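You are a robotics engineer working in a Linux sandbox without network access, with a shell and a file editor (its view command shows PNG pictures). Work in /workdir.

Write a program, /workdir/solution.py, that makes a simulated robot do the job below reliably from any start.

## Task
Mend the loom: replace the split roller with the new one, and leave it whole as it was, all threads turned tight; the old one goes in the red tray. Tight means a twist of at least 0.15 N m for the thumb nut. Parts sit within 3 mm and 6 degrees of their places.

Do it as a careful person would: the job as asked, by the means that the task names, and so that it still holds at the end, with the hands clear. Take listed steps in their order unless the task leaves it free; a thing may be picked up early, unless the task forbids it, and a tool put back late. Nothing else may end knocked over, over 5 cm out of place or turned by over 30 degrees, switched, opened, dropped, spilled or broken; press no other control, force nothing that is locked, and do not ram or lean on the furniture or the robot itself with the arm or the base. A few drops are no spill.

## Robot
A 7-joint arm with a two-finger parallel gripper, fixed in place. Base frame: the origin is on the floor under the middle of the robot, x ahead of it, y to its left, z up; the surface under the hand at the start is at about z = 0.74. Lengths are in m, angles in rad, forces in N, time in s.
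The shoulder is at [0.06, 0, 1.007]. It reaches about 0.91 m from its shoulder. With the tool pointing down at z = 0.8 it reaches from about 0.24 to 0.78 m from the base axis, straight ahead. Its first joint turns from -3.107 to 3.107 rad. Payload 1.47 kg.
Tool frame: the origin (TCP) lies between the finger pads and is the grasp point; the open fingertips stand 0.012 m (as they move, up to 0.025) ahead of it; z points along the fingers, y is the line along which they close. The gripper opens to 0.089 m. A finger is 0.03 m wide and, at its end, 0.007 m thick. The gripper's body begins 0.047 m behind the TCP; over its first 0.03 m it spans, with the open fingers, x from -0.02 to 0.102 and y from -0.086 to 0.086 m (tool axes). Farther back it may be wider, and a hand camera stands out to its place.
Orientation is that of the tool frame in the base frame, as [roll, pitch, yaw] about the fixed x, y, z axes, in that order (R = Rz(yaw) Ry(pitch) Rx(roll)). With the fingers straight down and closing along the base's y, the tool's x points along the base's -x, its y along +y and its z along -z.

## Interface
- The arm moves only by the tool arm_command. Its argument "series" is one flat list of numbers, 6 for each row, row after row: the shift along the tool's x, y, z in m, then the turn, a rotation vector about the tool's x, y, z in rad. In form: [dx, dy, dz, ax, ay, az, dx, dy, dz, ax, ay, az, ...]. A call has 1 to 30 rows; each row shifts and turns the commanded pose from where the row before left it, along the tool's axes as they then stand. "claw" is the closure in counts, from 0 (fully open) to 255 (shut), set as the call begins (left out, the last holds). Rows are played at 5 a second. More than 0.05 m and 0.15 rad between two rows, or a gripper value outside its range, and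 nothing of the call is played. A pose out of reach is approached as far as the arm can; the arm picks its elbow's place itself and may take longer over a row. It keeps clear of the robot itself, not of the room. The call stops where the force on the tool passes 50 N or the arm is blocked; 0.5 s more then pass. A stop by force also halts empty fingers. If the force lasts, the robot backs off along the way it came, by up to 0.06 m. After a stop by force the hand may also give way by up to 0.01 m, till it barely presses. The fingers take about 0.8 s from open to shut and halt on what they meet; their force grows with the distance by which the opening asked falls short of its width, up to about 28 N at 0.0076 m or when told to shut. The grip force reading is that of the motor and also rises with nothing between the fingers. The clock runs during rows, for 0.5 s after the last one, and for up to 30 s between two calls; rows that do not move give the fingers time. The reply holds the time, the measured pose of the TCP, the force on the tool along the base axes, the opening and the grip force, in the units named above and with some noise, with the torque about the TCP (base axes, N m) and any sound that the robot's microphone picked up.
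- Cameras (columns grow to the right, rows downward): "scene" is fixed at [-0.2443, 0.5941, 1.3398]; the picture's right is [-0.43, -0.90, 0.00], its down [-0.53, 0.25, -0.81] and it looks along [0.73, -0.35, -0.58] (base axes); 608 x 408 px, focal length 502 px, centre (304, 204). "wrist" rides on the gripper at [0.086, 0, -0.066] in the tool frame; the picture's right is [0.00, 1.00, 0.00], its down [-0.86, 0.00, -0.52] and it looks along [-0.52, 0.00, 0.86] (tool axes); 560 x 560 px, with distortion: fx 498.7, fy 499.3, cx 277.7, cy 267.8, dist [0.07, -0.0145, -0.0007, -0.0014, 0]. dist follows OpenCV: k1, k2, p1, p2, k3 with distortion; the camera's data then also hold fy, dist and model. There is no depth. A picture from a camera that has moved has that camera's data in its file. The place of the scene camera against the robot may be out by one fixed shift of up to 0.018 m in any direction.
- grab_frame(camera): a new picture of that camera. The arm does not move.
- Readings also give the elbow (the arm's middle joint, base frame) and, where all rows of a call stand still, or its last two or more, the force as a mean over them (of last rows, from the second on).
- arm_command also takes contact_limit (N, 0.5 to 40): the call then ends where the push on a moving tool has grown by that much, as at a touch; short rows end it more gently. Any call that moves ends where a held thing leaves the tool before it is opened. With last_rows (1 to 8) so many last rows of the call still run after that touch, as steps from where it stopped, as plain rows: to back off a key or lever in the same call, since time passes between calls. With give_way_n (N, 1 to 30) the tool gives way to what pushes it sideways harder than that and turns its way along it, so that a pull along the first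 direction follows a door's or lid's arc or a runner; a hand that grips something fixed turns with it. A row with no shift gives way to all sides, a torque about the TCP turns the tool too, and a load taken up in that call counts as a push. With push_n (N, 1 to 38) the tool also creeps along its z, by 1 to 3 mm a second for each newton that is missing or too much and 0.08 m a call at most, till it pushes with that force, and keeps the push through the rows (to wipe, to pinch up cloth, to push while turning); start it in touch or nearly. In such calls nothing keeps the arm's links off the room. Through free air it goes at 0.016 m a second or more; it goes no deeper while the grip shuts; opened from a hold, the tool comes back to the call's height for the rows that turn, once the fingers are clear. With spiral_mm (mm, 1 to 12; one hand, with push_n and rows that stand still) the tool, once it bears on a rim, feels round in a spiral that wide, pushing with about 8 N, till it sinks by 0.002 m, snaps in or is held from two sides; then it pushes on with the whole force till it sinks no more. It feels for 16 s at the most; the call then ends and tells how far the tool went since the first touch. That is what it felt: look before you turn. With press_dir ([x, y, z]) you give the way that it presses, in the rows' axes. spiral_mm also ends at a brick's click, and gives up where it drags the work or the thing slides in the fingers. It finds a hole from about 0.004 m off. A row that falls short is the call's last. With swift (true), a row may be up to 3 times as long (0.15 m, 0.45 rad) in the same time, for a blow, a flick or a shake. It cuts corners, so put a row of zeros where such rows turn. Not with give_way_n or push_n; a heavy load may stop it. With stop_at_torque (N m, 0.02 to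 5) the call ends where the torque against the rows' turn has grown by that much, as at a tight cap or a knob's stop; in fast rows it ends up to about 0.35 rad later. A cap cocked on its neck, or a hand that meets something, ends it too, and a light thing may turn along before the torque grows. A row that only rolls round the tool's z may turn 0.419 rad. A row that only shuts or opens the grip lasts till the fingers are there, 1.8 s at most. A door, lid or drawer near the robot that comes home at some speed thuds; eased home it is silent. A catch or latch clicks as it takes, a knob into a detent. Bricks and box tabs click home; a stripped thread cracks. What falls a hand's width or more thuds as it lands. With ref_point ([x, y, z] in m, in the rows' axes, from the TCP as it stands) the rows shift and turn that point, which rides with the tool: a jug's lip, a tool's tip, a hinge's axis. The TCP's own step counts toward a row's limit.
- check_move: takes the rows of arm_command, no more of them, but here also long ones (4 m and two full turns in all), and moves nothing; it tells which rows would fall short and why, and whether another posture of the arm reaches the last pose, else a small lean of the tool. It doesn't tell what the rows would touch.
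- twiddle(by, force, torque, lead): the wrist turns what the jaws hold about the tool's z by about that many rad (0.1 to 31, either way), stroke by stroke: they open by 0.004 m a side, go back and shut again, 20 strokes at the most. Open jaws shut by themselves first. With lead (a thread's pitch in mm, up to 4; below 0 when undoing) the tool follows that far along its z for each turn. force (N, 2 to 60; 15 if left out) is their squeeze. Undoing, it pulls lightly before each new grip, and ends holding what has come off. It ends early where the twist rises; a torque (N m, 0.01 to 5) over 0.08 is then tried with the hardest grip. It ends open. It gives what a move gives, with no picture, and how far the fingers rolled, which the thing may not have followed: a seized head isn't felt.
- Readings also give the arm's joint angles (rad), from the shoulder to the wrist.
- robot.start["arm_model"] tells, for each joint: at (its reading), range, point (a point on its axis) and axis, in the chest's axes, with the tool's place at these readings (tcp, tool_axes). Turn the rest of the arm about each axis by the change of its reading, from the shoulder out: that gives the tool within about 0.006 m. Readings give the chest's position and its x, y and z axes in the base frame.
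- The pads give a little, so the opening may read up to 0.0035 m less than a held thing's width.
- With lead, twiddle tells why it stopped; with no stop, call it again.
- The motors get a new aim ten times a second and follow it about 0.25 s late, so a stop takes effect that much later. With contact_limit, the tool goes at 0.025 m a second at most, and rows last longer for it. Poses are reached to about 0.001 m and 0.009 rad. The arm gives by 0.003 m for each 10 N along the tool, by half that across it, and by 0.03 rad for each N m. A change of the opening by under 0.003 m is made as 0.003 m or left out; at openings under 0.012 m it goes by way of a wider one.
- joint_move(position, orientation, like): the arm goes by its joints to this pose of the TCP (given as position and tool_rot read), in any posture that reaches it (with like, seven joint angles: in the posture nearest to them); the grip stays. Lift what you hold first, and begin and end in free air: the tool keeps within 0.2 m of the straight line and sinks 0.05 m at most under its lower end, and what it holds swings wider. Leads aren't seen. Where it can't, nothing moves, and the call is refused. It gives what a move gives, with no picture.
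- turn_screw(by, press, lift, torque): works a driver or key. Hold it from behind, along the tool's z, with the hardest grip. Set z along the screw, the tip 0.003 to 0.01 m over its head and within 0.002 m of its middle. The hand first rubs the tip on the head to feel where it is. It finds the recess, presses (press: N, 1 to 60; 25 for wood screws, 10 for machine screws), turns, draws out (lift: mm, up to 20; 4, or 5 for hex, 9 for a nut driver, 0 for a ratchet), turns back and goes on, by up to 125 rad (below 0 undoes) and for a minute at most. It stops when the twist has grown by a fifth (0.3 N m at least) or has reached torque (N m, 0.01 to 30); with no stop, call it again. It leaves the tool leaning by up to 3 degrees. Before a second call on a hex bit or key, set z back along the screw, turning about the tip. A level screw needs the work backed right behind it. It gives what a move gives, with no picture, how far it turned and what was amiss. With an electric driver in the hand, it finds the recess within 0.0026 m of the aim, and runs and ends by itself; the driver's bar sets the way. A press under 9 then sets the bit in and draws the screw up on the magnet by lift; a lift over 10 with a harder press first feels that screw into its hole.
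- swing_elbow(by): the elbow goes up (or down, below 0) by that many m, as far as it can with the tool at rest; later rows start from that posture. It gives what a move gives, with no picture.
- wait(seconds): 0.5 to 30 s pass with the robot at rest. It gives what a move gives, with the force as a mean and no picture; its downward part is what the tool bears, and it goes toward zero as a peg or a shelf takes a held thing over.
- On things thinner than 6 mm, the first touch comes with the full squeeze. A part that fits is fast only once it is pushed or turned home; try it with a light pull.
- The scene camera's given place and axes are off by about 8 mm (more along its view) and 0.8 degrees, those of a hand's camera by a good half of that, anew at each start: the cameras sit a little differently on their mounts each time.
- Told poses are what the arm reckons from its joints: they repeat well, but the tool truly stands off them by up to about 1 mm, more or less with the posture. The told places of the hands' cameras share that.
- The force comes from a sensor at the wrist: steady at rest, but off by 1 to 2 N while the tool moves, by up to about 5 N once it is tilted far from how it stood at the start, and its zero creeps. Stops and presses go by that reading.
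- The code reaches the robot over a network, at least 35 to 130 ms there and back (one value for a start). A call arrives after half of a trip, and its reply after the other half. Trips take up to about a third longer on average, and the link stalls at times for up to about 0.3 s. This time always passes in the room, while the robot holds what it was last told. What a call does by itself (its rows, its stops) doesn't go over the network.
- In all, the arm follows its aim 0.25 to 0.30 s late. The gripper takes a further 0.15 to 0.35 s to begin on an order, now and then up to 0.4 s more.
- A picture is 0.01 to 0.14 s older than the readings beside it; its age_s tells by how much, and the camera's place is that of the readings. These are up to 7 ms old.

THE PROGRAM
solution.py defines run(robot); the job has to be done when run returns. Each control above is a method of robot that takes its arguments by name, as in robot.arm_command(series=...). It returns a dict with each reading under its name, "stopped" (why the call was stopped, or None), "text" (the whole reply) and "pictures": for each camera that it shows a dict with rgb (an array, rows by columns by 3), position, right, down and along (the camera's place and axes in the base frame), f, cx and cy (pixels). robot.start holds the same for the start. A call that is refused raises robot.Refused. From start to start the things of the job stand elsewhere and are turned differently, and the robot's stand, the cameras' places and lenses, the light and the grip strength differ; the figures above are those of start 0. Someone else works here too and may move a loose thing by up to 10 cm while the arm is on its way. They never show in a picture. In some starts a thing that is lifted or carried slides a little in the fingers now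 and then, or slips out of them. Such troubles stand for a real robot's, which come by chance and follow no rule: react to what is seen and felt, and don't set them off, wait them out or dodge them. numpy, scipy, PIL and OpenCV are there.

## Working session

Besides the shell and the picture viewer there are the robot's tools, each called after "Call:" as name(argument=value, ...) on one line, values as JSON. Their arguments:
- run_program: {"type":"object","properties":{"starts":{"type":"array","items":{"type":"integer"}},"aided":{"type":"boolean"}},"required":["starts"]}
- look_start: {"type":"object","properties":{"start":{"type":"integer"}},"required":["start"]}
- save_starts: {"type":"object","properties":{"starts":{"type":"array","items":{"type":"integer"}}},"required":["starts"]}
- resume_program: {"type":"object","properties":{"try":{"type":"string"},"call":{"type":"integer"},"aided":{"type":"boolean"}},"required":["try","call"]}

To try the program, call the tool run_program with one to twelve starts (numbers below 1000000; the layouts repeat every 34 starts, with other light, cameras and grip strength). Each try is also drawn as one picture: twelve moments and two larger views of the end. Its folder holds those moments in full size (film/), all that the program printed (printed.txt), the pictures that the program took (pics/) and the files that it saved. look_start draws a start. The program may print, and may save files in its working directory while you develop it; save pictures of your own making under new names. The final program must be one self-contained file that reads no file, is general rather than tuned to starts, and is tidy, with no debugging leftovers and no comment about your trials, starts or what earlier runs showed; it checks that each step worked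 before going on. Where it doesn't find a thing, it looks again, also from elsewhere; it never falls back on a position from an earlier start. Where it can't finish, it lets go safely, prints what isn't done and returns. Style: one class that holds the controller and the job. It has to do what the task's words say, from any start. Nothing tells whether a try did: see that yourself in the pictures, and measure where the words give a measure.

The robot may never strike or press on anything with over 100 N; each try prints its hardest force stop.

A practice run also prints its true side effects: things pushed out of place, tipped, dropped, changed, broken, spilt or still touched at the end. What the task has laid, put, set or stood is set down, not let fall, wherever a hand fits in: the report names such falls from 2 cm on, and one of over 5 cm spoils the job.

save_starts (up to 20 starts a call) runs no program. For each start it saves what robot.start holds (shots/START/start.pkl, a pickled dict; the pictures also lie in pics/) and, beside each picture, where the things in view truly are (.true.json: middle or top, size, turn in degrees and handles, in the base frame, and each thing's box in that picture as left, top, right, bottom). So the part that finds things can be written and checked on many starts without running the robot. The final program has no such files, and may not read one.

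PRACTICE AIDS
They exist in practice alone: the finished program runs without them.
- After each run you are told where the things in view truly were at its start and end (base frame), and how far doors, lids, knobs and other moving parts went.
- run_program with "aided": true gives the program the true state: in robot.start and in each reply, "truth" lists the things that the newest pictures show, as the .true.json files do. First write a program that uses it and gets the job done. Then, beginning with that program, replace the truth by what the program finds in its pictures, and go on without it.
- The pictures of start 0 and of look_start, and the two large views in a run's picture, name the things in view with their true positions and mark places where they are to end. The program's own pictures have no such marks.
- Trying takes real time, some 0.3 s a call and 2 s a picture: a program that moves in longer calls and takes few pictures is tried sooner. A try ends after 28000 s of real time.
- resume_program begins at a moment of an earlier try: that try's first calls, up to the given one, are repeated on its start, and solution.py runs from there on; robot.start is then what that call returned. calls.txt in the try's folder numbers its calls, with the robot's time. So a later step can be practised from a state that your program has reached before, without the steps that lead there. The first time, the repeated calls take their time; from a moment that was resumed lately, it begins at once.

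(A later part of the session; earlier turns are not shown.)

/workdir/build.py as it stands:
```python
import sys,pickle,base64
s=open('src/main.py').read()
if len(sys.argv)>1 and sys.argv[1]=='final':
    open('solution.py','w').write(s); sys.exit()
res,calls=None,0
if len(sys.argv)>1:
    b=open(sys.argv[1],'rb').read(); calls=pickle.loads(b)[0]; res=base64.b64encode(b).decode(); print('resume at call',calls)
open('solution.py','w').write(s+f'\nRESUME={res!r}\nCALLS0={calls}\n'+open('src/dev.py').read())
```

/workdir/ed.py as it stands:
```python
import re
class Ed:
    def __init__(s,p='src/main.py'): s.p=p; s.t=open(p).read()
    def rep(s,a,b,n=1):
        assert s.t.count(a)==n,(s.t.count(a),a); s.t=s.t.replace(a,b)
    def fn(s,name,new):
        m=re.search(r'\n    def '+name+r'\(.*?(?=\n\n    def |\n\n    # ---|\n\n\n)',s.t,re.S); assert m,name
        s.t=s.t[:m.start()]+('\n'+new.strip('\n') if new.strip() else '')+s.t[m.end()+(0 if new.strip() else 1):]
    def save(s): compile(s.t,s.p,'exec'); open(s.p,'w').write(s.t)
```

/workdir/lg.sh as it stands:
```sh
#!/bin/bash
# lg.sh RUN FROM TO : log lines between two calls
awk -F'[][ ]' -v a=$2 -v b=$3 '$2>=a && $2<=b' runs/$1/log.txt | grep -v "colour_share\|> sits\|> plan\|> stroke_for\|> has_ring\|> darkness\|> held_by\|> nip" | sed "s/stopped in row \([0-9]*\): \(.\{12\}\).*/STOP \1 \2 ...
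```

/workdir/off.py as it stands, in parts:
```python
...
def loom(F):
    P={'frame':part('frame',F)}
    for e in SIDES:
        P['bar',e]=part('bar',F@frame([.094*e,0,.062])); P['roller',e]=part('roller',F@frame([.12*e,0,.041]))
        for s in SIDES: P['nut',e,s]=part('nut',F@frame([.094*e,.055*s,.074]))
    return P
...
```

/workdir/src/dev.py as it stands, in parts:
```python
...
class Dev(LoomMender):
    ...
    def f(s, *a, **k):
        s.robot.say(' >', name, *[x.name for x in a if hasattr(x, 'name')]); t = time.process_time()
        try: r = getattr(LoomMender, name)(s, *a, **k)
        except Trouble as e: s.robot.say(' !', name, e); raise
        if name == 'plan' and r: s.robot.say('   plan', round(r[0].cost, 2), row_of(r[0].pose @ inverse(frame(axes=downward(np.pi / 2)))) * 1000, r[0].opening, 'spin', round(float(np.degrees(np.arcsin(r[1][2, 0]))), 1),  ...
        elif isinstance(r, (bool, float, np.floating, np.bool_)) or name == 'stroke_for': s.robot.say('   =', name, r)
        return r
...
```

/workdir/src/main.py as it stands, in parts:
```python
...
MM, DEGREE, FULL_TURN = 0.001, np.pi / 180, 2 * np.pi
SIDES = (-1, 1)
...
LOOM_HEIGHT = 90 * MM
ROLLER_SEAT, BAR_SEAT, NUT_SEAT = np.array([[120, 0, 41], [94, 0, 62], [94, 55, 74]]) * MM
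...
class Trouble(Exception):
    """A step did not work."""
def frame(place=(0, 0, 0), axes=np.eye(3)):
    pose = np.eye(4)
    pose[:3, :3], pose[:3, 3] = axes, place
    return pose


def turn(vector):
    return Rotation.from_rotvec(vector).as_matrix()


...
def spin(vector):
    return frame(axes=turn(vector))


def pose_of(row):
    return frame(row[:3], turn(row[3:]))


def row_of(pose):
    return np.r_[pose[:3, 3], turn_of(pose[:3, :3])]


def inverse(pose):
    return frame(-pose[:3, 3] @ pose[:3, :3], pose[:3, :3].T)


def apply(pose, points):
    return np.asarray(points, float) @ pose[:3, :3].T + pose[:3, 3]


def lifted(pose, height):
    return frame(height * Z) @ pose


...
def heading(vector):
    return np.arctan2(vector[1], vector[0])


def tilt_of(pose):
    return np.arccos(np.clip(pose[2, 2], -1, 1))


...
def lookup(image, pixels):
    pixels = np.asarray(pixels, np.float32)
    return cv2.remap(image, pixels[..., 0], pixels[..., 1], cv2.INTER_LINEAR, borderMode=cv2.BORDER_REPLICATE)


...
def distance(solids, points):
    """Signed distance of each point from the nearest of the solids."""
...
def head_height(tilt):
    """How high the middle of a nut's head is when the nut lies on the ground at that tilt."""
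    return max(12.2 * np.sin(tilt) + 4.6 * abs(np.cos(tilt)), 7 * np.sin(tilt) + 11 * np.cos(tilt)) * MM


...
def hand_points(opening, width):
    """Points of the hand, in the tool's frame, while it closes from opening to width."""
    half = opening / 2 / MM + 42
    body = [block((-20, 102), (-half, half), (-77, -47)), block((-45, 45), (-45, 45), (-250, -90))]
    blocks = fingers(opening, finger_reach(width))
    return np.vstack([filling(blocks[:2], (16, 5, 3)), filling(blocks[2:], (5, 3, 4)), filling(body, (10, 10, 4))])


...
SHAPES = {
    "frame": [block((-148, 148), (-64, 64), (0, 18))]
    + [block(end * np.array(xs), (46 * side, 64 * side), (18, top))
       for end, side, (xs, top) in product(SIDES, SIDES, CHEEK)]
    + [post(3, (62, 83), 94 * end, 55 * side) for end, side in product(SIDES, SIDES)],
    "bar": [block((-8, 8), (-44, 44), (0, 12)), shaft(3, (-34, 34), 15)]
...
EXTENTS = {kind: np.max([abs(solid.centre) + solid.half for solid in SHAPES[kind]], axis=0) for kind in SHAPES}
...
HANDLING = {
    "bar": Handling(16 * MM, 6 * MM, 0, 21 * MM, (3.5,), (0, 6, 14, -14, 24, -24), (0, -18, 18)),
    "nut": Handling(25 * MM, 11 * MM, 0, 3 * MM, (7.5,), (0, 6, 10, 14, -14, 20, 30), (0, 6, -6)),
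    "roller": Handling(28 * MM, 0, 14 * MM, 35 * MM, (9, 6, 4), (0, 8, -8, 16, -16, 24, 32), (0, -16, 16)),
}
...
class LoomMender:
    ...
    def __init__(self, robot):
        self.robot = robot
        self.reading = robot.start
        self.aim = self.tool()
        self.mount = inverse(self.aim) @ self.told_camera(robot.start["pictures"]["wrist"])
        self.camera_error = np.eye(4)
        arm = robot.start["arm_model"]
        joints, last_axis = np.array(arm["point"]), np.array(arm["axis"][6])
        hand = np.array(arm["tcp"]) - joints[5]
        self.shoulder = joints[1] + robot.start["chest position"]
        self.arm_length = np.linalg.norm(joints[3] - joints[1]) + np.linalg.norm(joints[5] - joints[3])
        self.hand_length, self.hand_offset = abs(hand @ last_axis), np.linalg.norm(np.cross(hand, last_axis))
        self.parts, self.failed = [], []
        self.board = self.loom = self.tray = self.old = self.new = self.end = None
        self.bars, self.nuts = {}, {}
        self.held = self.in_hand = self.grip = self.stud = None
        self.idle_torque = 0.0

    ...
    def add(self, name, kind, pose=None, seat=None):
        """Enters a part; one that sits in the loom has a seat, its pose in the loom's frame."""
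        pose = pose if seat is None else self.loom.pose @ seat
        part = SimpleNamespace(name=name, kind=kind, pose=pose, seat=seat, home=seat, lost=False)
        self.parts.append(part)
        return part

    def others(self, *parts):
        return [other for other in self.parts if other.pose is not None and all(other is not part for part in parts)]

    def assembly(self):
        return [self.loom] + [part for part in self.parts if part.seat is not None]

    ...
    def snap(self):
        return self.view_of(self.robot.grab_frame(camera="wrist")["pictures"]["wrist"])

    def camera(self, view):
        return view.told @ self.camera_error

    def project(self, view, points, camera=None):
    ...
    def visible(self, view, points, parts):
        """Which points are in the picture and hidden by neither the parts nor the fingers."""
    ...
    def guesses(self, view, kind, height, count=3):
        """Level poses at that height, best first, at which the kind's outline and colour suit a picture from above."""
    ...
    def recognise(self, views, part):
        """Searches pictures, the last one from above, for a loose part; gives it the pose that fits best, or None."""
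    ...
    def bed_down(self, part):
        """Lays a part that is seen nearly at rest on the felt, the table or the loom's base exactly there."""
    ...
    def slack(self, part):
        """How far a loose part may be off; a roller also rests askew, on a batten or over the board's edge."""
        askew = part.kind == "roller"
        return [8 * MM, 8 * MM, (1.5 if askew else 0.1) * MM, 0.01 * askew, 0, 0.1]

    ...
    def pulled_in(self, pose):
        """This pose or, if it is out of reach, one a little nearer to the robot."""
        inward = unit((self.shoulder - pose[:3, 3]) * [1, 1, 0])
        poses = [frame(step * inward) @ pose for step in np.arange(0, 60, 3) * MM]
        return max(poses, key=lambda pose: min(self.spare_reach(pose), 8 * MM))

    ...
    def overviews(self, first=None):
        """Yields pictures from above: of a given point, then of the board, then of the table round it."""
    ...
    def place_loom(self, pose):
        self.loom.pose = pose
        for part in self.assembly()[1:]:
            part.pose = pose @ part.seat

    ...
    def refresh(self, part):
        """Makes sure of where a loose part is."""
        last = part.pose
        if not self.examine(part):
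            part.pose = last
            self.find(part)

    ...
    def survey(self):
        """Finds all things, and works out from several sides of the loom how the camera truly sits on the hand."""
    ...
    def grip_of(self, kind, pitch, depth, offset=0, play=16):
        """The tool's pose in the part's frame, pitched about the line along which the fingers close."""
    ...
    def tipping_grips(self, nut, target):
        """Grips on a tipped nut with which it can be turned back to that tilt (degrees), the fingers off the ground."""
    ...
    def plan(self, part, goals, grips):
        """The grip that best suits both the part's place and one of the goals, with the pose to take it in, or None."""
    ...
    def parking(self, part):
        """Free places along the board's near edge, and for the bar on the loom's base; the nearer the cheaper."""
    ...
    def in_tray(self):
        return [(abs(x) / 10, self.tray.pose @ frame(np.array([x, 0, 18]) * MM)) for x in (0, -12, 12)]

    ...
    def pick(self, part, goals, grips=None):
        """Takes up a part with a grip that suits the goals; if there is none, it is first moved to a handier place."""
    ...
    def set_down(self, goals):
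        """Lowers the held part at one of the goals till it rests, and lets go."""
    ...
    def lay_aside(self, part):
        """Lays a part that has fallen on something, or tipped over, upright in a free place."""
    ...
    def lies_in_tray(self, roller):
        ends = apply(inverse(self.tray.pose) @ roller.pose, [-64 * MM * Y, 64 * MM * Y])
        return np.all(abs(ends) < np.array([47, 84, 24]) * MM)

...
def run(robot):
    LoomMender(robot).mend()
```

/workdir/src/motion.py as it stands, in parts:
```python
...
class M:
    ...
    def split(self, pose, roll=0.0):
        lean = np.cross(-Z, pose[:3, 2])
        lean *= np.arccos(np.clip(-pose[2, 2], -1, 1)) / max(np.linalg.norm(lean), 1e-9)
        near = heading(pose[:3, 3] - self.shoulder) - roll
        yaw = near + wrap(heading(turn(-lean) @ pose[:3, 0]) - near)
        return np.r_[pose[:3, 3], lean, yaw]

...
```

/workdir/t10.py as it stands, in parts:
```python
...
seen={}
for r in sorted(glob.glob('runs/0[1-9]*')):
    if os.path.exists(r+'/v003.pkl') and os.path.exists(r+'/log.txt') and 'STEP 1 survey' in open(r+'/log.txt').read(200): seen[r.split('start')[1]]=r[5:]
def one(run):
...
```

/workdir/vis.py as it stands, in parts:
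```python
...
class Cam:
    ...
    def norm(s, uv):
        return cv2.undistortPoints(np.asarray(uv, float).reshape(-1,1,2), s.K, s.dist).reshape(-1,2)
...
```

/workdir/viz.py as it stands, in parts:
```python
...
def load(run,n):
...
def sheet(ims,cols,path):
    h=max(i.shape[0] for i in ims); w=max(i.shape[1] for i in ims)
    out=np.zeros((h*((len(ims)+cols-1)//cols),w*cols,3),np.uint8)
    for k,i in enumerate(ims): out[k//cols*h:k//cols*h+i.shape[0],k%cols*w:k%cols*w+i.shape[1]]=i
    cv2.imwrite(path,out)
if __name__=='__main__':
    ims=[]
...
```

```bash
cd /workdir && cat > tidy5.py <<'E'
from ed import Ed
e=Ed()
e.fn('recognise_loom','''
    def recognise_loom(self, view):
        """Places the loom, pointing roughly as before, by a pair of thumb nuts that shows in the picture."""
        before, parts, eye = self.loom.pose, self.assembly(), self.camera(view)[:3, 3]
        height, found = self.felt() + NUT_SEAT[2], [(0.5, before)]
        for part in parts:
            part.pose = None
        nuts = [pose[:3, 3] for pose in self.guesses(view, "nut", height, count=6)]
        for (first, second), end in product(permutations(nuts, 2), SIDES):
            across = second - first
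            scale = 2 * NUT_SEAT[1] / np.linalg.norm(across)
            if abs(scale - 1) < 0.15 and across @ before[:3, 1] > 0:
                pair = frame(eye + scale * ((first + second) / 2 - eye), turn((heading(across) - np.pi / 2) * Z))
                self.place_loom(pair @ frame(-NUT_SEAT * [end, 0, 1]))
                found.append((self.fit([view], parts, [5 * MM, 5 * MM, 10 * MM, 0, 0, 0.03], 10), self.loom.pose))
        self.place_loom(max(found, key=by_score)[1])
        return self.loom.pose is not before
''')
e.fn('find_loom','''
    def find_loom(self, views=()):
        """Searches these pictures, then new ones, for the loom; returns how much higher it looks than it stands."""
        felt = self.felt()
        for view in chain(views, self.overviews(self.loom.pose[:3, 3])):
            if self.recognise_loom(view):
                rise, self.loom.lost = self.felt() - felt, False
                self.place_loom(lifted(self.loom.pose, -rise))
                return rise
        raise Trouble("the loom is not to be found")
''')
e.rep('''        if not self.recognise_loom(views[1], heading(self.board.pose[:3, 0])):
            self.find_loom()
''','''        self.camera_error = frame(self.find_loom([views[1], views[0], views[2]]) * Z)
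''')
e.rep("self.parts, self.loom = [], None","self.parts, self.loom, self.camera_error = [], None, np.eye(4)")
e.rep('''            return self.find_loom()
        taken''','''            self.find_loom()
            return
        taken''')
e.rep('from itertools import permutations, product','from itertools import chain, permutations, product')
e.save()
E
python tidy5.py && grep -n "def survey" -A36 src/main.py && cat > t12.py <<'E'
import glob,os,sys,time,pickle
from viz import *
from multiprocessing import Pool
SH=int(sys.argv[1]); K=float(sys.argv[2])
seen={}
for r in sorted(glob.glob('runs/0[1-9]*')):
    if os.path.exists(r+'/state2.pkl'):
        L=open(r+'/log.txt').read()
        if 'STEP 1 survey' in L[:200] and 'fit [1, 2, 3, 4, 5, 6, 7]' in L: seen[r.split('start')[1]]=r[5:]
class Done(Exception): pass
def one(run):
    rng=np.random.default_rng(int(run.split('start')[1]))
    st=pickle.load(open(f'runs/{run}/state2.pkl','rb'))[2]
    E=M.pose_of(rng.normal(size=6)*K*np.array([3,3,5,5,5,5])/1000)
    m,_=load(run,1); board=m.board.pose; views=[load(run,n)[1] for n in range(1,8)]
    for v in views: v.told=v.told@st['camera_error']@M.inverse(E)
    it=iter(views); m.look=lambda *a,**k: next(it); m.move=lambda *a,**k: None; m.aim=np.eye(4)
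    def fb(): m.board=m.add('board','board',board)
    m.find_board=fb; f=m.fit; sup=[]
    def fit(vs,parts,slack,shift=12,cs=M.STILL):
        if len(vs)==7:
            t=time.time(); sup.append(f(vs,parts,slack,SH or shift,cs)); sup.append(time.time()-t); raise Done
        return f(vs,parts,slack,shift,cs)
    m.fit=fit
    try: m.survey()
    except Done: pass
    except Exception as x: return run,repr(x),(M.row_of(E)*1000).round()
    return run,round(sup[0],2),(M.row_of(E)*1000).round(),np.linalg.norm((m.loom.pose-st['loom'].pose)[:3,3]).round(4)*1000,m.end,round(sup[1],1)
if __name__=='__main__':
    res=Pool(2).map(one,list(seen.values()))
    good=[r for r in res if len(r)>3 and r[1]>0.5 and r[3]<1 and r[4]==1]
    print(len(good),'of',len(res),'support',np.percentile([r[1] for r in good],[0,5,50]),'time',np.median([r[5] for r in good]))
    for r in res:
        if not any(r is g for g in good): print(*r)
E
OMP_NUM_THREADS=1 timeout 570 python t12.py 22 2 2>&1 | cut -c1-200
```

```text
840:    def survey(self):
841-        """Finds all things, and works out from several sides of the loom how the camera truly sits on the hand."""
842-        self.parts, self.loom, self.camera_error = [], None, np.eye(4)
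843-        self.find_board()
844-        self.move(lifted(self.aim, max(0, self.felt() + 0.3 - self.aim[2, 3])))
845-        self.loom = self.add("loom", "frame", self.board.pose)
846-        rollers = {end: self.add("roller", "roller", seat=frame(ROLLER_SEAT * [end, 1, 1])) for end in SIDES}
847-        self.bars = {end: self.add("spring bar", "bar", seat=frame(BAR_SEAT * [end, 1, 1])) for end in SIDES}
848-        self.nuts = {(end, side): self.add("thumb nut", "nut", seat=frame(NUT_SEAT * [end, side, 1]))
849-                     for end, side in product(SIDES, SIDES)}
850-        overviews = self.overviews()
851-        views = [next(overviews) for _ in range(3)]
852-        self.camera_error = frame(self.find_loom([views[1], views[0], views[2]]) * Z)
853-        self.end = max(SIDES, key=lambda end: self.darkness(views, end))
854-        target = self.bars[self.end].pose[:3, 3]
855-        sides = [(np.pi / 2, 0), (0, CAMERA_TILT), (0, 0.1), (-np.pi / 2, 0)]
856-        close = [self.look(target, 0.22, heading(self.board.pose[:3, 1]) + yaw, tilt) for yaw, tilt in sides]
857-        camera_slack = [5 * MM] * 3 + [0.01] * 3
858-        if self.fit(views + close, self.assembly(), [0.02, 0.02, 0.01, 0, 0, 0.05], 22, camera_slack) < 0.5:
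859-            raise Trouble("the loom does not look the same from all sides")
860-        self.board.pose[2, 3] = self.felt()
861-        self.fit(views, [self.board], [0.03, 0.03, 0, 0, 0, 0.03], shift=50)
862-        self.old = rollers[self.end]
863-        self.old.name = "split roller"
864-        self.tray, self.new = self.add("tray", "tray"), self.add("new roller", "roller")
865-        if not any(self.recognise([view], self.tray) for view in views):
866-            self.find(self.tray)
867-        if not (any(self.recognise([view], self.new) for view in views[::-1]) and self.examine(self.new)):
868-            self.find(self.new)
869-        self.new.home = self.old.home
870-
871-    def check(self, view, part):
872-        """Brings a part's pose up to date; raises Trouble if the picture does not show it near where it was."""
873-        if part.seat is not None:
874-            self.track_loom(view)
875-        elif not self.confirm([view], part, self.slack(part)):
876-            part.lost = True
38 of 54 support [0.57 0.6  0.62] time 2.1
023_start6 0.43 [  6.  11. -26.  -1.  10.  14.] 15.5 1 2.0
023_start26 0.45 [-12. -18.  12.  16.  13.  -4.] 14.5 1 2.1
025_start13 0.44 [ 11. -18.  10.   1.  13.   4.] 15.2 1 2.0
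025_start3 0.47 [ 12. -15.   4.  -6.  -5.  -2.] 14.3 1 2.0
029_start27 0.52 [  8.   5.  10. -11.   9.  -2.] 4.4 1 2.0
030_start102 0.43 [  4.  13.  10. -11.  -6.   9.] 19.599999999999998 1 2.0
030_start107 0.46 [  2. -11.  -0.  18. -15.   6.] 8.6 1 2.0
030_start108 0.48 [ 18.   0.  20. -12.   7.  11.] 17.1 1 2.0
030_start109 0.47 [  5.   7.   0. -13.   8.   4.] 12.3 1 2.0
031_start112 0.43 [-8.  6. -6.  2. -9. 22.] 16.5 1 1.9
031_start113 0.52 [ 10.   3.  -1. -22.  10.  25.] 4.5 1 1.9
031_start115 0.46 [  6. -12.  -7.   9.   0.  -9.] 13.100000000000001 1 2.1
031_start122 0.47 [-11.  -3.   0.  10. -10.  -1.] 2.2 1 2.2
033_start125 0.44 [-15. -16.  -2.  -4.  -8.  -6.] 16.0 1 2.0
033_start127 0.44 [-10. -11.   5.  -5. -17.  16.] 15.4 1 2.2
033_start128 0.5 [  2. -10.  -8.   6.  15.  -3.] 4.2 1 2.1
```

```bash
cd /workdir && OMP_NUM_THREADS=1 timeout 570 python t12.py 60 2 2>&1 | cut -c1-200
```

```text
54 of 54 support [0.56 0.59 0.62] time 3.5
```

```bash
cd /workdir && OMP_NUM_THREADS=1 timeout 570 python t12.py 90 3.2 2>&1 | cut -c1-200
```

```text
51 of 54 support [0.56 0.58 0.62] time 5.5
023_start26 0.45 [-18. -29.  18.  25.  21.  -7.] 13.899999999999999 1 5.7
033_start125 0.46 [-24. -26.  -3.  -7. -14.  -9.] 12.9 1 4.8
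033_start127 0.5 [-15. -18.   7.  -8. -27.  26.] 4.4 1 4.7
```

```bash
cd /workdir && cat > tidy6.py <<'E'
from ed import Ed
e=Ed()
e.rep('''        shifts = [move for move in product(range(-shift, shift + 1), repeat=2) if np.hypot(*move) <= shift]
''','''        steps = range(-shift, shift + 1, 1 + shift // 60)
        shifts = [move for move in product(steps, steps) if np.hypot(*move) <= shift]
''')
e.rep("[0.02, 0.02, 0.01, 0, 0, 0.05], 22, camera_slack)","[0.02, 0.02, 0.01, 0, 0, 0.05], 100, camera_slack)")
e.save()
E
python tidy6.py; OMP_NUM_THREADS=1 timeout 570 python t12.py 0 3.2 2>&1 | cut -c1-200
```

```text
52 of 54 support [0.56 0.59 0.62] time 2.8
030_start108 0.53 [ 28.   0.  32. -19.  11.  17.] 3.8 1 3.0
033_start127 0.5 [-15. -18.   7.  -8. -27.  26.] 4.4 1 3.0
```

```bash
cd /workdir && for r in 033_start126 033_start129; do grep -n "inject" runs/$r/log.txt | cut -c1-150; done; ./lg.sh 033_start126 150 185 190 | grep -v "^\[[0-9]* [0-9]*s\] \. "
```

```text
245:[174 344s]  ! inject spring bar at [ 46.9  -0.8 105.1]
262:[181 381s]  ! inject spring bar at [ 23.5  -0.2 105.3]
311:[206 468s]  ! inject split roller at [119.3   0.3 119. ]
374:[238 526s]  ! inject new roller at [-110.3   16.   119.7]
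452:[280 649s]  ! inject spring bar at [ 70.8  -0.3 105. ]
[150 301s] = held_by_thread True
[153 306s] snap 32
[153 306s] fit [32] frame 8 0.62 moved [-0.3 -0.1 0. 0. 0. -0.1] err [-1.4 1. -0.4]
[157 314s] = held_by_thread False
[158 315s] > set_down
[160 321s] snap 33
[163 327s] > let_go
[166 330s] snap 34
[166 330s] fit [34] nut 1 0.72 moved [ 0.7 0.4 -0. 0. 0. 0. ] err [-0.3 -0.3 -0.8]
[166 330s] > lay_aside thumb nut
[166 330s] STEP 4 take_off spring bar
[167 330s] swing_elbow None [500.5 206.1 839.8] Q[-0.2 0.3 0.6 2.1 -0.2 0.8 0.3] 1.1999999999999886 time_s: 331.5 | position: [0.5005, 0.2061, 0.8398] | tool_rot: [3.138, 0.0, 0.264] | wrist
[167 330s] > pick spring bar
[167 330s] plan 0.0 [ 0. 0. 27.3 0. 0. 0. ] 0.032 spin 0.0 cpu 0.3
[167 330s] > take spring bar
[169 335s] snap 35
[169 335s] fit [35] frame 7 0.53 moved [ 0.3 -0. 0. 0. 0. -0.1] err [-1.2 0.8 -0.4]
[173 343s] > set_down
[174 344s] ! inject spring bar at [ 46.9 -0.8 105.1]
[176 347s] ! set_down the spring bar slipped out of the fingers
[176 347s] > stand_clear
[177 347s] swing_elbow None [514.5 379.9 883.7] Q[ 0.2 0.6 0.6 1.6 -0.4 1.1 0.1] 1.1000000000000227 time_s: 348.0 | position: [0.5145, 0.3799, 0.8837] | tool_rot: [-3.14, 0.003, 0.78] | wris
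[179 349s] swing_elbow None [514.4 379.9 883.8] Q[ 0.3 0.5 0.4 1.6 -0.2 1.1 0.1] 1.099999999999966 time_s: 349.9 | position: [0.5144, 0.3799, 0.8838] | tool_rot: [-3.14, 0.003, 0.78] | wrist
[179 349s] > relocate spring bar
[181 352s] snap 36
[181 352s] fit [36] frame 6 0.6 moved [-0.1 0.3 0. 0. 0. -2. ] err [-1.1 1. -0.4]
[181 352s] fit [36] bar 1 0.18 moved [ -1.8 -0.5 0.7 -19. 0. 4.9] err [ 79.5 -80.7 43.9]
[181 352s] = sits False
[181 352s] > find spring bar
[183 354s] snap 37
[183 354s] recognise [37] spring bar ('at', array([466.4, 428.7, 775.6]), 'tilt', 2.4, 'err', array([-1. , -0.2, 5.6])) cpu 13.1
[183 354s] > examine spring bar
[185 371s] snap 38
```

```bash
cd /workdir && ./lg.sh 033_start126 185 215 190 | grep -v "^\[[0-9]* [0-9]*s\] \. " | head -40; ./lg.sh 033_start129 280 310 190 | grep -v "^\[[0-9]* [0-9]*s\] \. " | head -40; python - <<'E'
from viz import *
ims=[]
for run,ns in (('033_start126',(38,39,40)),):
    for n in ns:
        m,v=load(run,n); ims.append(v.raw[...,::-1]); print([t for t in v.truth if t['name']=='spring bar'])
sheet(ims,3,'o.png')
E
```

```text
[185 371s] snap 38
[187 377s] snap 39
[189 382s] snap 40
[189 382s] recognise [38, 39, 40] spring bar ('at', array([466.1, 429.1, 775.4]), 'tilt', 0.1, 'err', array([-0.9, 0.1, 5.4])) cpu 38.6
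[189 382s] = examine True
[189 382s] > lay_aside spring bar
[189 382s] plan 0.0 [ 0. 0. 27.3 0. 0. 0. ] 0.032 spin -0.0 cpu 0.2
[189 382s] > take spring bar
[191 414s] snap 41
[191 414s] fit [41] bar 1 0.47 moved [ 0.1 0.3 0. -0. -0. -2.1] err [-1.2 -0. 5.4]
[195 421s] > set_down
[197 423s] snap 42
[197 423s] in hand vs aim [ 0.1 1.6 0.7 -2.7 0. -1.2] bar err [-0.5 0.5 5.9]
[199 428s] > let_go
[202 432s] snap 43
[202 432s] fit [43] bar 1 0.24 moved [ 0.2 -3.5 0. 0. 0. 1.8] err [-2.4 -1.5 -0.9]
[202 432s] > find spring bar
[204 434s] snap 44
[204 434s] recognise [44] spring bar ('at', array([481.1, 413.3, 775.5]), 'tilt', 2.3, 'err', array([-1.2, 0.4, 5.5])) cpu 13.2
[204 434s] > examine spring bar
[206 452s] snap 45
[208 458s] snap 46
[210 462s] snap 47
[210 462s] recognise [45, 46, 47] spring bar ('at', array([480.8, 413.3, 775.4]), 'tilt', 0.1, 'err', array([-1.2, 0.3, 5.4])) cpu 34.8
[210 462s] = examine True
[210 462s] plan 0.0 [ 0. 0. 27.3 0. 0. 0. ] 0.032 spin -0.1 cpu 0.2
[210 462s] > take spring bar
[212 495s] snap 48
[212 495s] fit [48] bar 1 0.46 moved [ 0.1 0.1 0. -0. -0. -0.9] err [-1.3 0.2 5.4]
[280 649s] ! inject spring bar at [ 70.8 -0.3 105. ]
[282 652s] ! insert the spring bar slipped out of the fingers
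[282 652s] > stand_clear
[283 653s] > relocate spring bar
[285 655s] snap 66
[285 655s] fit [66] frame 6 0.58 moved [ 0.1 0.7 0. 0. 0. -2.3] err [0.7 0.6 0.8]
[285 655s] fit [66] bar 1 0.19 moved [ -2.5 -0.4 -0.1 -19.5 -0. 4.1] err [ 74.3 -80.2 44.2]
[285 655s] = sits False
[285 655s] > find spring bar
[287 657s] snap 67
[287 657s] recognise [67] spring bar ('at', array([371.4, 464.1, 776.3]), 'tilt', 0.4, 'err', array([0.4, 0.2, 6.3])) cpu 13.5
[287 657s] > examine spring bar
[289 674s] snap 68
[291 680s] snap 69
[293 684s] snap 70
[293 684s] recognise [68, 69, 70] spring bar ('at', array([371.3, 464. , 776.2]), 'tilt', 0.2, 'err', array([ 0.3, -0. , 6.2])) cpu 36.9
[293 684s] = examine True
[293 684s] > pick spring bar
[293 684s] plan 0.0 [ 0. 0. 27.3 0. 0. 0. ] 0.032 spin -0.2 cpu 0.0
[293 684s] > take spring bar
[295 717s] snap 71
[295 717s] fit [71] bar 1 0.48 moved [ 0.4 -0.1 0. 0. -0. 1.7] err [0.2 0.3 6.2]
[299 724s] > insert
[301 727s] snap 72
[301 727s] in hand vs aim [-0.6 -0.6 0.4 2.4 0. 2.6] bar err [ 0.3 -0.7 6.8]
[301 727s] fit [72] frame 6 0.57 moved [-0.1 -0.7 -0. 0. 0. 2.1] err [0.1 0.2 0.8]
[{'name': 'spring bar', 'centre': [0.417, 0.48, 0.823], 'size': [0.064, 0.132, 0.018], 'yaw': -45.0, 'tilt': 0, 'foot_top_z': [0.814, 0.832]}, {'name': 'spring bar', 'centre': [0.467, 0.429, 0.779], 'size': [0.064, 0.132, 0.018], 'yaw': 135.0, 'tilt': 180, 'foot_top_z': [0.77, 0.788]}]
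[{'name': 'spring bar', 'centre': [0.417, 0.48, 0.823], 'size': [0.064, 0.132, 0.018], 'yaw': -45.0, 'tilt': 0, 'foot_top_z': [0.814, 0.832]}, {'name': 'spring bar', 'centre': [0.467, 0.429, 0.779], 'size': [0.064, 0.132, 0.018], 'yaw': 135.0, 'tilt': 180, 'foot_top_z': [0.77, 0.788]}]
[{'name': 'spring bar', 'centre': [0.417, 0.48, 0.823], 'size': [0.064, 0.132, 0.018], 'yaw': -45.0, 'tilt': 0, 'foot_top_z': [0.814, 0.832]}, {'name': 'spring bar', 'centre': [0.467, 0.429, 0.779], 'size': [0.064, 0.132, 0.018], 'yaw': 135.0, 'tilt': 180, 'foot_top_z': [0.77, 0.788]}]
```

View /workdir/o.png

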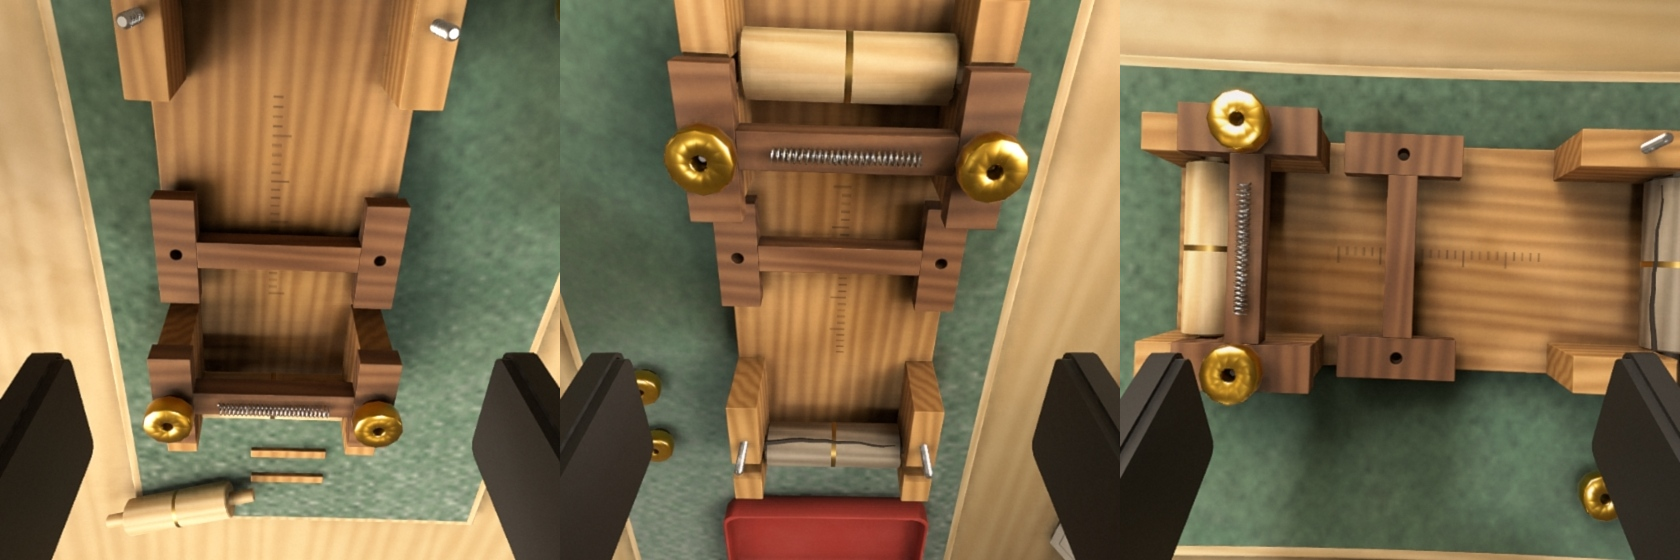

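```bash
cd /workdir && cat > t13.py <<'E'
import glob,os
from viz import *
MM=.001
def score(m,v,pose):
    ys=np.arange(-30,31,1.0)
    lines=M.apply(pose,[np.c_[np.full(len(ys),x),ys,np.full(len(ys),z)]*MM for x,z in ((0,16),(-6,12),(6,12))])
    seen=m.visible(v,lines[0]+0.004*M.Z,[p for p in m.others(m.board) if p.kind!='bar'])
    if seen.sum()<20: return None
    c=M.lookup(v.rgb,m.project(v,lines))[:,seen]+8
    blue=np.log(c[...,2].mean(1)/c[...,0].mean(1))
    g=c[0].mean(1)
    return round(float(blue[0]-blue[1:].min()),2), round(float(np.abs(np.diff(g)).mean()/g.mean()),3)
up,down=[],[]
for run in sorted(glob.glob('runs/03[013]_*'))+sorted(glob.glob('runs/029_*')):
    fs=sorted(glob.glob(run+'/v*.pkl'))
    for f in fs[8:90:5]:
        m,v=load(run[5:],int(f[-7:-4]))
        for p in m.parts:
            if p.kind=='bar' and p.pose is not None and not p.lost and p is not m.held:
                T=[t for t in v.truth if t['name']=='spring bar' and np.linalg.norm(t['centre'][:2]-p.pose[:2,3])<0.004]
                if T:
                    s=score(m,v,p.pose)
                    if s: (down if T[0].get('tilt',0)>150 else up).append(s)
for n,a in (('up',up),('down',down)):
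    a=np.array(a); print(n,len(a)); print(np.percentile(a,[0,1,5,50,95,100],axis=0).T.round(3).tolist())
E
timeout 570 python t13.py
```

```text
up 329
[[0.17, 0.23, 0.26, 0.4, 0.566, 0.66], [0.045, 0.077, 0.131, 0.351, 0.629, 0.802]]
down 4
[[-0.01, -0.01, -0.008, 0.0, 0.008, 0.01], [0.005, 0.005, 0.005, 0.011, 0.018, 0.018]]
```

```bash
cd /workdir && cat > tidy7.py <<'E'
from ed import Ed
e=Ed(); R=e.rep
R('''def head_height(tilt):
    """How high the middle of a nut's head is when the nut lies on the ground at that tilt."""
    return max(12.2 * np.sin(tilt) + 4.6 * abs(np.cos(tilt)), 7 * np.sin(tilt) + 11 * np.cos(tilt)) * MM
''','''def head_height(tilt):
    """How high the middle of a nut's head is when the nut lies on the ground at that tilt."""
    return max(12.2 * np.sin(tilt) + 4.6 * abs(np.cos(tilt)), 7 * np.sin(tilt) + 11 * np.cos(tilt)) * MM


def bar_height(tilt):
    """How high the middle of the bar's wood is when the bar stands on end or lies on its spring."""
    return max(66 * np.sin(tilt), -12 * np.cos(tilt)) * MM
''')
R('''# Tilts of a nut's axis, in degrees: at which it lies by itself, and at which it is let go on its way back to upright.
NUT_RESTS, NUT_STAGES = (0, 52, 90, 180), (0, 52, 106)
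''','''# Tilts, in degrees, at which a part stays by itself, and those at which a nut is let go on its way back to upright.
RESTS = {"bar": (0, 90, 180), "nut": (0, 52, 90, 180), "roller": (0,)}
NUT_STAGES = (0, 52, 106)
# Turns the bar over so that only its spring changes sides.
OVERTURN = frame(12 * MM * Z, turn(np.pi * Y))
''')
R('''    def confirm(self, views, part, slack, shift=12):''','''    def has_spring(self, view, bar):
        """Whether the steel spring, which is bluer than the wood beside it, shows along the bar."""
        lines = [[(x, y, z) for y in range(-30, 31)] for x, z in ((0, 16), (-6, 12), (6, 12))]
        colours = lookup(view.rgb, self.project(view, apply(bar.pose, np.array(lines) * MM))).mean(1) + 8
        blue = colours[:, 2] / colours[:, 0]
        return blue[0] > 1.1 * blue[1:].min()

    def confirm(self, views, part, slack, shift=12):''')
R('''            if support:
                self.bed_down(part)
''','''            if support:
                if part.kind == "bar" and not self.has_spring(views[-1], part):
                    part.pose = part.pose @ OVERTURN
                self.bed_down(part)
''')
e.fn('rest_of','''
    def rest_of(self, part):
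        return min(RESTS[part.kind], key=lambda tilt: abs(tilt * DEGREE - tilt_of(part.pose)))
''')
R('''        """The nearest pose in reach above this one at which the hand and its load pass over the loom."""''',
'''        """The nearest pose in reach above this one at which the hand and its load pass over all things."""''')
R('''        lowest = apply(pose, points)[:, 2].min()
        return self.pulled_in(lifted(pose, max(0, self.felt() + LOOM_HEIGHT + 15 * MM - lowest)))
''','''        tops = [part.pose[2, 3] + abs(part.pose[2, :3]) @ EXTENTS[part.kind]
                for part in self.others(self.held) if part.seat is None and not part.lost]
        height = max([self.felt() + LOOM_HEIGHT] + tops) + 15 * MM
        return self.pulled_in(lifted(pose, max(0, height - apply(pose, points)[:, 2].min())))
''')
R('''        if part.kind == "bar":
            spots.append(''','''        if part.kind == "bar" and not self.rest_of(part):
            spots.append(''')
e.fn('tipped_parking','''
    def tipped_parking(self, part, tilt):
        """The free places for a part that is to lie at that tilt (degrees); a nut may point any way."""
        if not tilt:
            return self.parking(part)
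        height, step = (head_height, 30) if part.kind == "nut" else (bar_height, 180)
        tipped = frame(height(tilt * DEGREE) * Z, turn(-tilt * DEGREE * X)) @ frame(-HANDLING[part.kind].level * Z)
        turns = [spin(yaw * DEGREE * Z) for yaw in range(0, 360 if tilt < 175 else 1, step)]
        return [(cost, pose @ way @ tipped) for cost, pose in self.parking(part)[::2] for way in turns]

    def righting(self, part):
        """Tilts (degrees) to lay a fallen part at next, the most useful first, each with the grips for it."""
        tilt = tilt_of(part.pose) / DEGREE
        if part.kind == "nut" and tilt > 20:
            targets = [stage for stage in NUT_STAGES if 15 < tilt - stage < 85] + [tilt]
            return [(target, self.tipping_grips(part, target)) for target in targets]
        slanted = [self.grip_of("bar", pitch, 5) for pitch in (45, 52)]
        if part.kind == "bar" and self.rest_of(part) == 180:
            return [(target, [grip._replace(pose=OVERTURN @ grip.pose) for grip in grips])
                    for target, grips in ((90, slanted), (180, self.grips("bar")))]
        return [(0, slanted if part.kind == "bar" and self.rest_of(part) else self.grips(part.kind))]
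''')
e.fn('plan_rescue','''
    def plan_rescue(self, part):
        """Free places for a fallen part, and the plan to take it there, or None."""
        for tilt, grips in self.righting(part):
            places = self.tipped_parking(part, tilt)
            chosen = self.plan(part, places, grips)
            if chosen:
                break
        return places, chosen
''')
R('''        part.lost = tilt_of(goal) > 0.7 or not self.confirm([self.snap()], part, self.slack(part), shift=22)
''','''        may_topple = part.kind == "nut" and tilt_of(goal) > 0.7
        part.lost = may_topple or not self.confirm([self.snap()], part, self.slack(part), shift=22)
''')
R('''            tilt = self.rest_of(self.held) if self.held.kind == "nut" else 0
            self.set_down(self.tipped_parking(self.held, tilt))
''','''            self.set_down(self.tipped_parking(self.held, self.rest_of(self.held)))
''')
R("home=seat, lost=False)","home=seat, lost=False, fell=False)")
R('''                part.lost = True
                raise Trouble(f"the {part.name} slipped''','''                part.lost = part.fell = True
                raise Trouble(f"the {part.name} slipped''')
R("        self.held, part.seat = part, None\n","        self.held, part.seat, part.fell = part, None, False\n")
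R('''        """Lays a roller in the tray, unless it lies there."""
        self.refresh(self.tray)
        if not self.lies_in_tray(roller):
''','''        """Lays a roller in the tray; one that has fallen in is laid anew if the fingers fit round it."""
        self.refresh(self.tray)
        if not self.lies_in_tray(roller) or (roller.fell and self.plan(roller, self.in_tray(), self.grips("roller"))):
''')
R('''        if part.seat is None:
            self.pick(part, [(0, self.loom.pose @ part.home)])
''','''        if part.seat is None and part.kind == "bar":
            self.lay_aside(part)
        if part.seat is None or part.fell:
            self.pick(part, [(0, self.loom.pose @ part.home)])
''')
e.save()
E
python tidy7.py; awk 'length>120{print NR": "length": "$0}' src/main.py; grep -n "NUT_RESTS" src/main.py; ./lg.sh 033_start129 265 283 150 | grep -v "fit \["; python - <<'E'
from viz import *
m,v=load('033_start126',40)
for p in (45,52,24):
    g=m.grip_of('bar',p,5 if p>24 else 3.5); pts=M.apply(g.pose,M.hand_points(g.opening,.016)); print(p,pts[:,2].min(), M.distance(M.SHAPES['bar'],pts).min())
E
```

```text
[265 623s] . 27 [475.7 375.4 855.9] F [0.41, 0.12, -0.18] T 0.0 w 0.0275 q7 0.152 
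[266 623s] snap 63
[266 623s] in hand vs aim [-0.6 -0.6 -0.4 10.9 -0. 2.5] roller err [1.1 0. 2.7]
[267 626s] . 3 [477.2 375.2 849.5] F [0.48, 0.2, -0.26] T 0.0 w 0.0275 q7 0.155 
[268 632s] . 30 {'cl': 3.0} [477.1 375.6 813.2] F [0.1, 1.5, 0.3] T 0.07 w 0.0275 q7 0.178 ['STOP 30 the force on
[269 634s] . 8 {'cl': 3.0} [477. 375.6 813.2] F [0.3, 0.8, 0.9] T 0.04 w 0.0275 q7 0.18 ['STOP 3 the force on
[269 634s] > let_go
[270 635s] . 1 {'claw': 129} [477.3 375.3 813.1] F [0.41, 0.41, 0.32] T 0.0 w 0.0445 q7 0.178 
[271 637s] . 6 [477.6 376.3 873.4] F [0.3, 0.03, 0.09] T 0.0 w 0.0445 q7 0.136 
[272 637s] snap 64
[272 637s] = sits True
[272 637s] STEP 7 put_in spring bar
[273 637s] swing_elbow None [477.7 376. 873.3] Q[ 0.5 0.4 0.3 1.8 -0.1 1. 0. ] 1.599999999999909 time_s: 638.3 | position: [0.4777, 0.376, 0.8733] | t
[273 637s] > pick spring bar
[273 637s] plan 0.0 [ 0. 0. 27.3 0. 0. 0. ] 0.032 spin 0.0 cpu 0.1
[273 637s] > take spring bar
[274 641s] . 10 {'claw': 163} [396.7 430.5 856.9] F [0.72, 0.26, -0.39] T 0.0 w 0.0323 q7 0.23 
[275 641s] snap 65
[276 642s] . 2 [397.2 431.2 822.3] F [0.7, 0.2, 0.5] T 0.0 w 0.0323 q7 0.239 
[277 645s] . 9 {'cl': 3.0} [397.4 430.8 797.4] F [0.7, 0.1, 0.2] T 0.0 w 0.0323 q7 0.253 
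[278 646s] . 1 {'claw': 255} [397.4 430.8 797.4] F [0.61, 0.11, 0.36] T 0.0 w 0.016 q7 0.251 
[279 647s] . 3 {'cl': 5} [397.2 431. 805. ] F [0.7, 0.1, -0.6] T 0.0 w 0.016 q7 0.248 
[279 647s] > insert
[280 649s] . 6 [430. 398. 884.5] F [0.6, 0.2, -0.5] T -0.01 w 0.016 q7 0.115 
[280 649s] ! inject spring bar at [ 70.8 -0.3 105. ]
[281 651s] . 1 {'claw': 186} [430.1 398. 884.5] F [0.79, 0.13, -0.29] T -0.01 w 0.0241 q7 0.124 
[282 652s] . 1 {'claw': 255} [430.1 398. 884.4] F [0.84, 0.13, -0.15] T -0.01 w 0.0 q7 0.124 
[282 652s] ! insert the spring bar slipped out of the fingers
[282 652s] > stand_clear
[283 653s] . 1 [430.1 398. 884.4] F [0.84, 0.14, -0.14] T -0.01 w 0.0 q7 0.124 
[283 653s] > relocate spring bar
45 -0.0006421356237309508 0.007999999999999997
52 -0.001621250733659145 0.007995106265891271
24 0.002275127443194351 0.007999999999999997
```

```bash
cd /workdir && cat > tidy8.py <<'E'
from ed import Ed
e=Ed(); R=e.rep
R('''for pitch in (45, 52)]''','''for pitch in (45, 38)]''')
R('''self.grip_of("bar", pitch, 5)''','''self.grip_of("bar", pitch, 1.5)''')
R('''        return [(0, slanted if part.kind == "bar" and self.rest_of(part) else self.grips(part.kind))]
''','''        return [(0, slanted if part.kind == "bar" and tilt > 60 else self.grips(part.kind))]
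''')
e.save()
E
python tidy8.py; cat > mkres2.py <<'E'
"""resume in the middle of a step, from the parts stored with a snapshot: RUN STEP SNAP CALL 'code'"""
import sys,pickle,os
from types import SimpleNamespace as NS
import numpy as np
run,step,snap,call=sys.argv[1],*map(int,sys.argv[2:5])
_,count,st=pickle.load(open(f'runs/{run}/state{step}.pkl','rb'))
d=pickle.load(open(f'runs/{run}/v{snap:03d}.pkl','rb'))
for p,q in zip(st['parts'],d['parts']):
    p.__dict__.update({k:v for k,v in q.items() if k!='home'}); p.fell=getattr(p,'fell',False) or p.lost
stop=None
exec(sys.argv[5] if len(sys.argv)>5 else '')
st['stop_after']=stop
pickle.dump((call,count,st),open('res.pkl','wb'))
os.system('python build.py res.pkl')
E
python - <<'E'
from viz import *
import time
for run,ns in (('033_start126',(38,39,40)),('033_start129',(68,69,70))):
    vs=[load(run,n) for n in ns]; m=vs[-1][0]; m.failed=[]
    bar=[p for p in m.parts if p.kind=='bar' and p.lost][0]
    t=time.time(); print(m.recognise([v for _,v in vs],bar), np.degrees(M.tilt_of(bar.pose)), bar.pose[:3,3]*1000, time.time()-t)
E
python mkres2.py 033_start129 7 66 285 "stop=7; st['bars'][1].pose=st['bars'][1].pose if st['bars'][1].pose is not None else st['loom'].pose@st['bars'][1].home"
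```

```text
True 179.898011039056 [466.1  429.1  787.36] 27.50356125831604
True 179.86892717571345 [371.33 463.96 788.21] 26.055845975875854
resume at call 285
```

Call:
resume_program(try="033_start129", call=285, aided=true)

```text
start 129: the program ran to its end; ended at 902 s after 91 calls; force stops 0; side effects: none; picture: runs/034_start129/film.png
truly, at the start (base frame, m): roller middle [0.293, 0.534, 0.793], turned 45.0 degrees; spring bar middle [0.312, 0.515, 0.823], turned -45.0 degrees; roller middle [0.2, 0.667, 0.766], turned -32.0 degrees; spring bar middle [0.445, 0.383, 0.823], turned -45.0 degrees; thumb nut middle [0.273, 0.477, 0.834], turned -45.0 degrees; thumb nut middle [0.351, 0.554, 0.834], turned -45.0 degrees; thumb nut middle [0.406, 0.344, 0.834], turned -45.0 degrees; thumb nut middle [0.484, 0.421, 0.834], turned -45.0 degrees; split roller middle [0.463, 0.364, 0.793], turned 45.0 degrees; scrap tray top [0.573, 0.247, 0.756], turned -45.0 degrees; loom frame middle [0.378, 0.449, 0.793], turned -45.0 degrees; green project board middle [0.368, 0.41, 0.748], turned -45.0 degrees; red tray middle [0.573, 0.247, 0.763], turned -45.0 degrees; leaflet middle [0.579, 0.655, 0.873], turned -55.0 degrees
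truly, at the end (base frame, m): roller middle [0.295, 0.533, 0.793], turned 45.0 degrees; spring bar middle [0.313, 0.515, 0.823], turned -45.0 degrees; roller middle [0.465, 0.364, 0.793], turned -135.0 degrees; spring bar middle [0.447, 0.382, 0.823], turned 135.0 degrees; thumb nut middle [0.274, 0.476, 0.834], turned -45.0 degrees; thumb nut middle [0.352, 0.554, 0.834], turned -45.0 degrees; thumb nut middle [0.378, 0.3, 0.76], turned 43.0 degrees; thumb nut middle [0.397, 0.241, 0.76], turned 38.0 degrees; split roller middle [0.573, 0.246, 0.77], turned 45.0 degrees; scrap tray top [0.573, 0.247, 0.756], turned -45.0 degrees; loom frame middle [0.38, 0.448, 0.793], turned -45.0 degrees; green project board middle [0.368, 0.41, 0.748], turned -45.0 degrees; red tray middle [0.573, 0.247, 0.763], turned -45.0 degrees; leaflet middle [0.579, 0.655, 0.873], turned -55.0 degrees
Trying again: the spring bar slipped out of the fingers.
The loom is mended.
```

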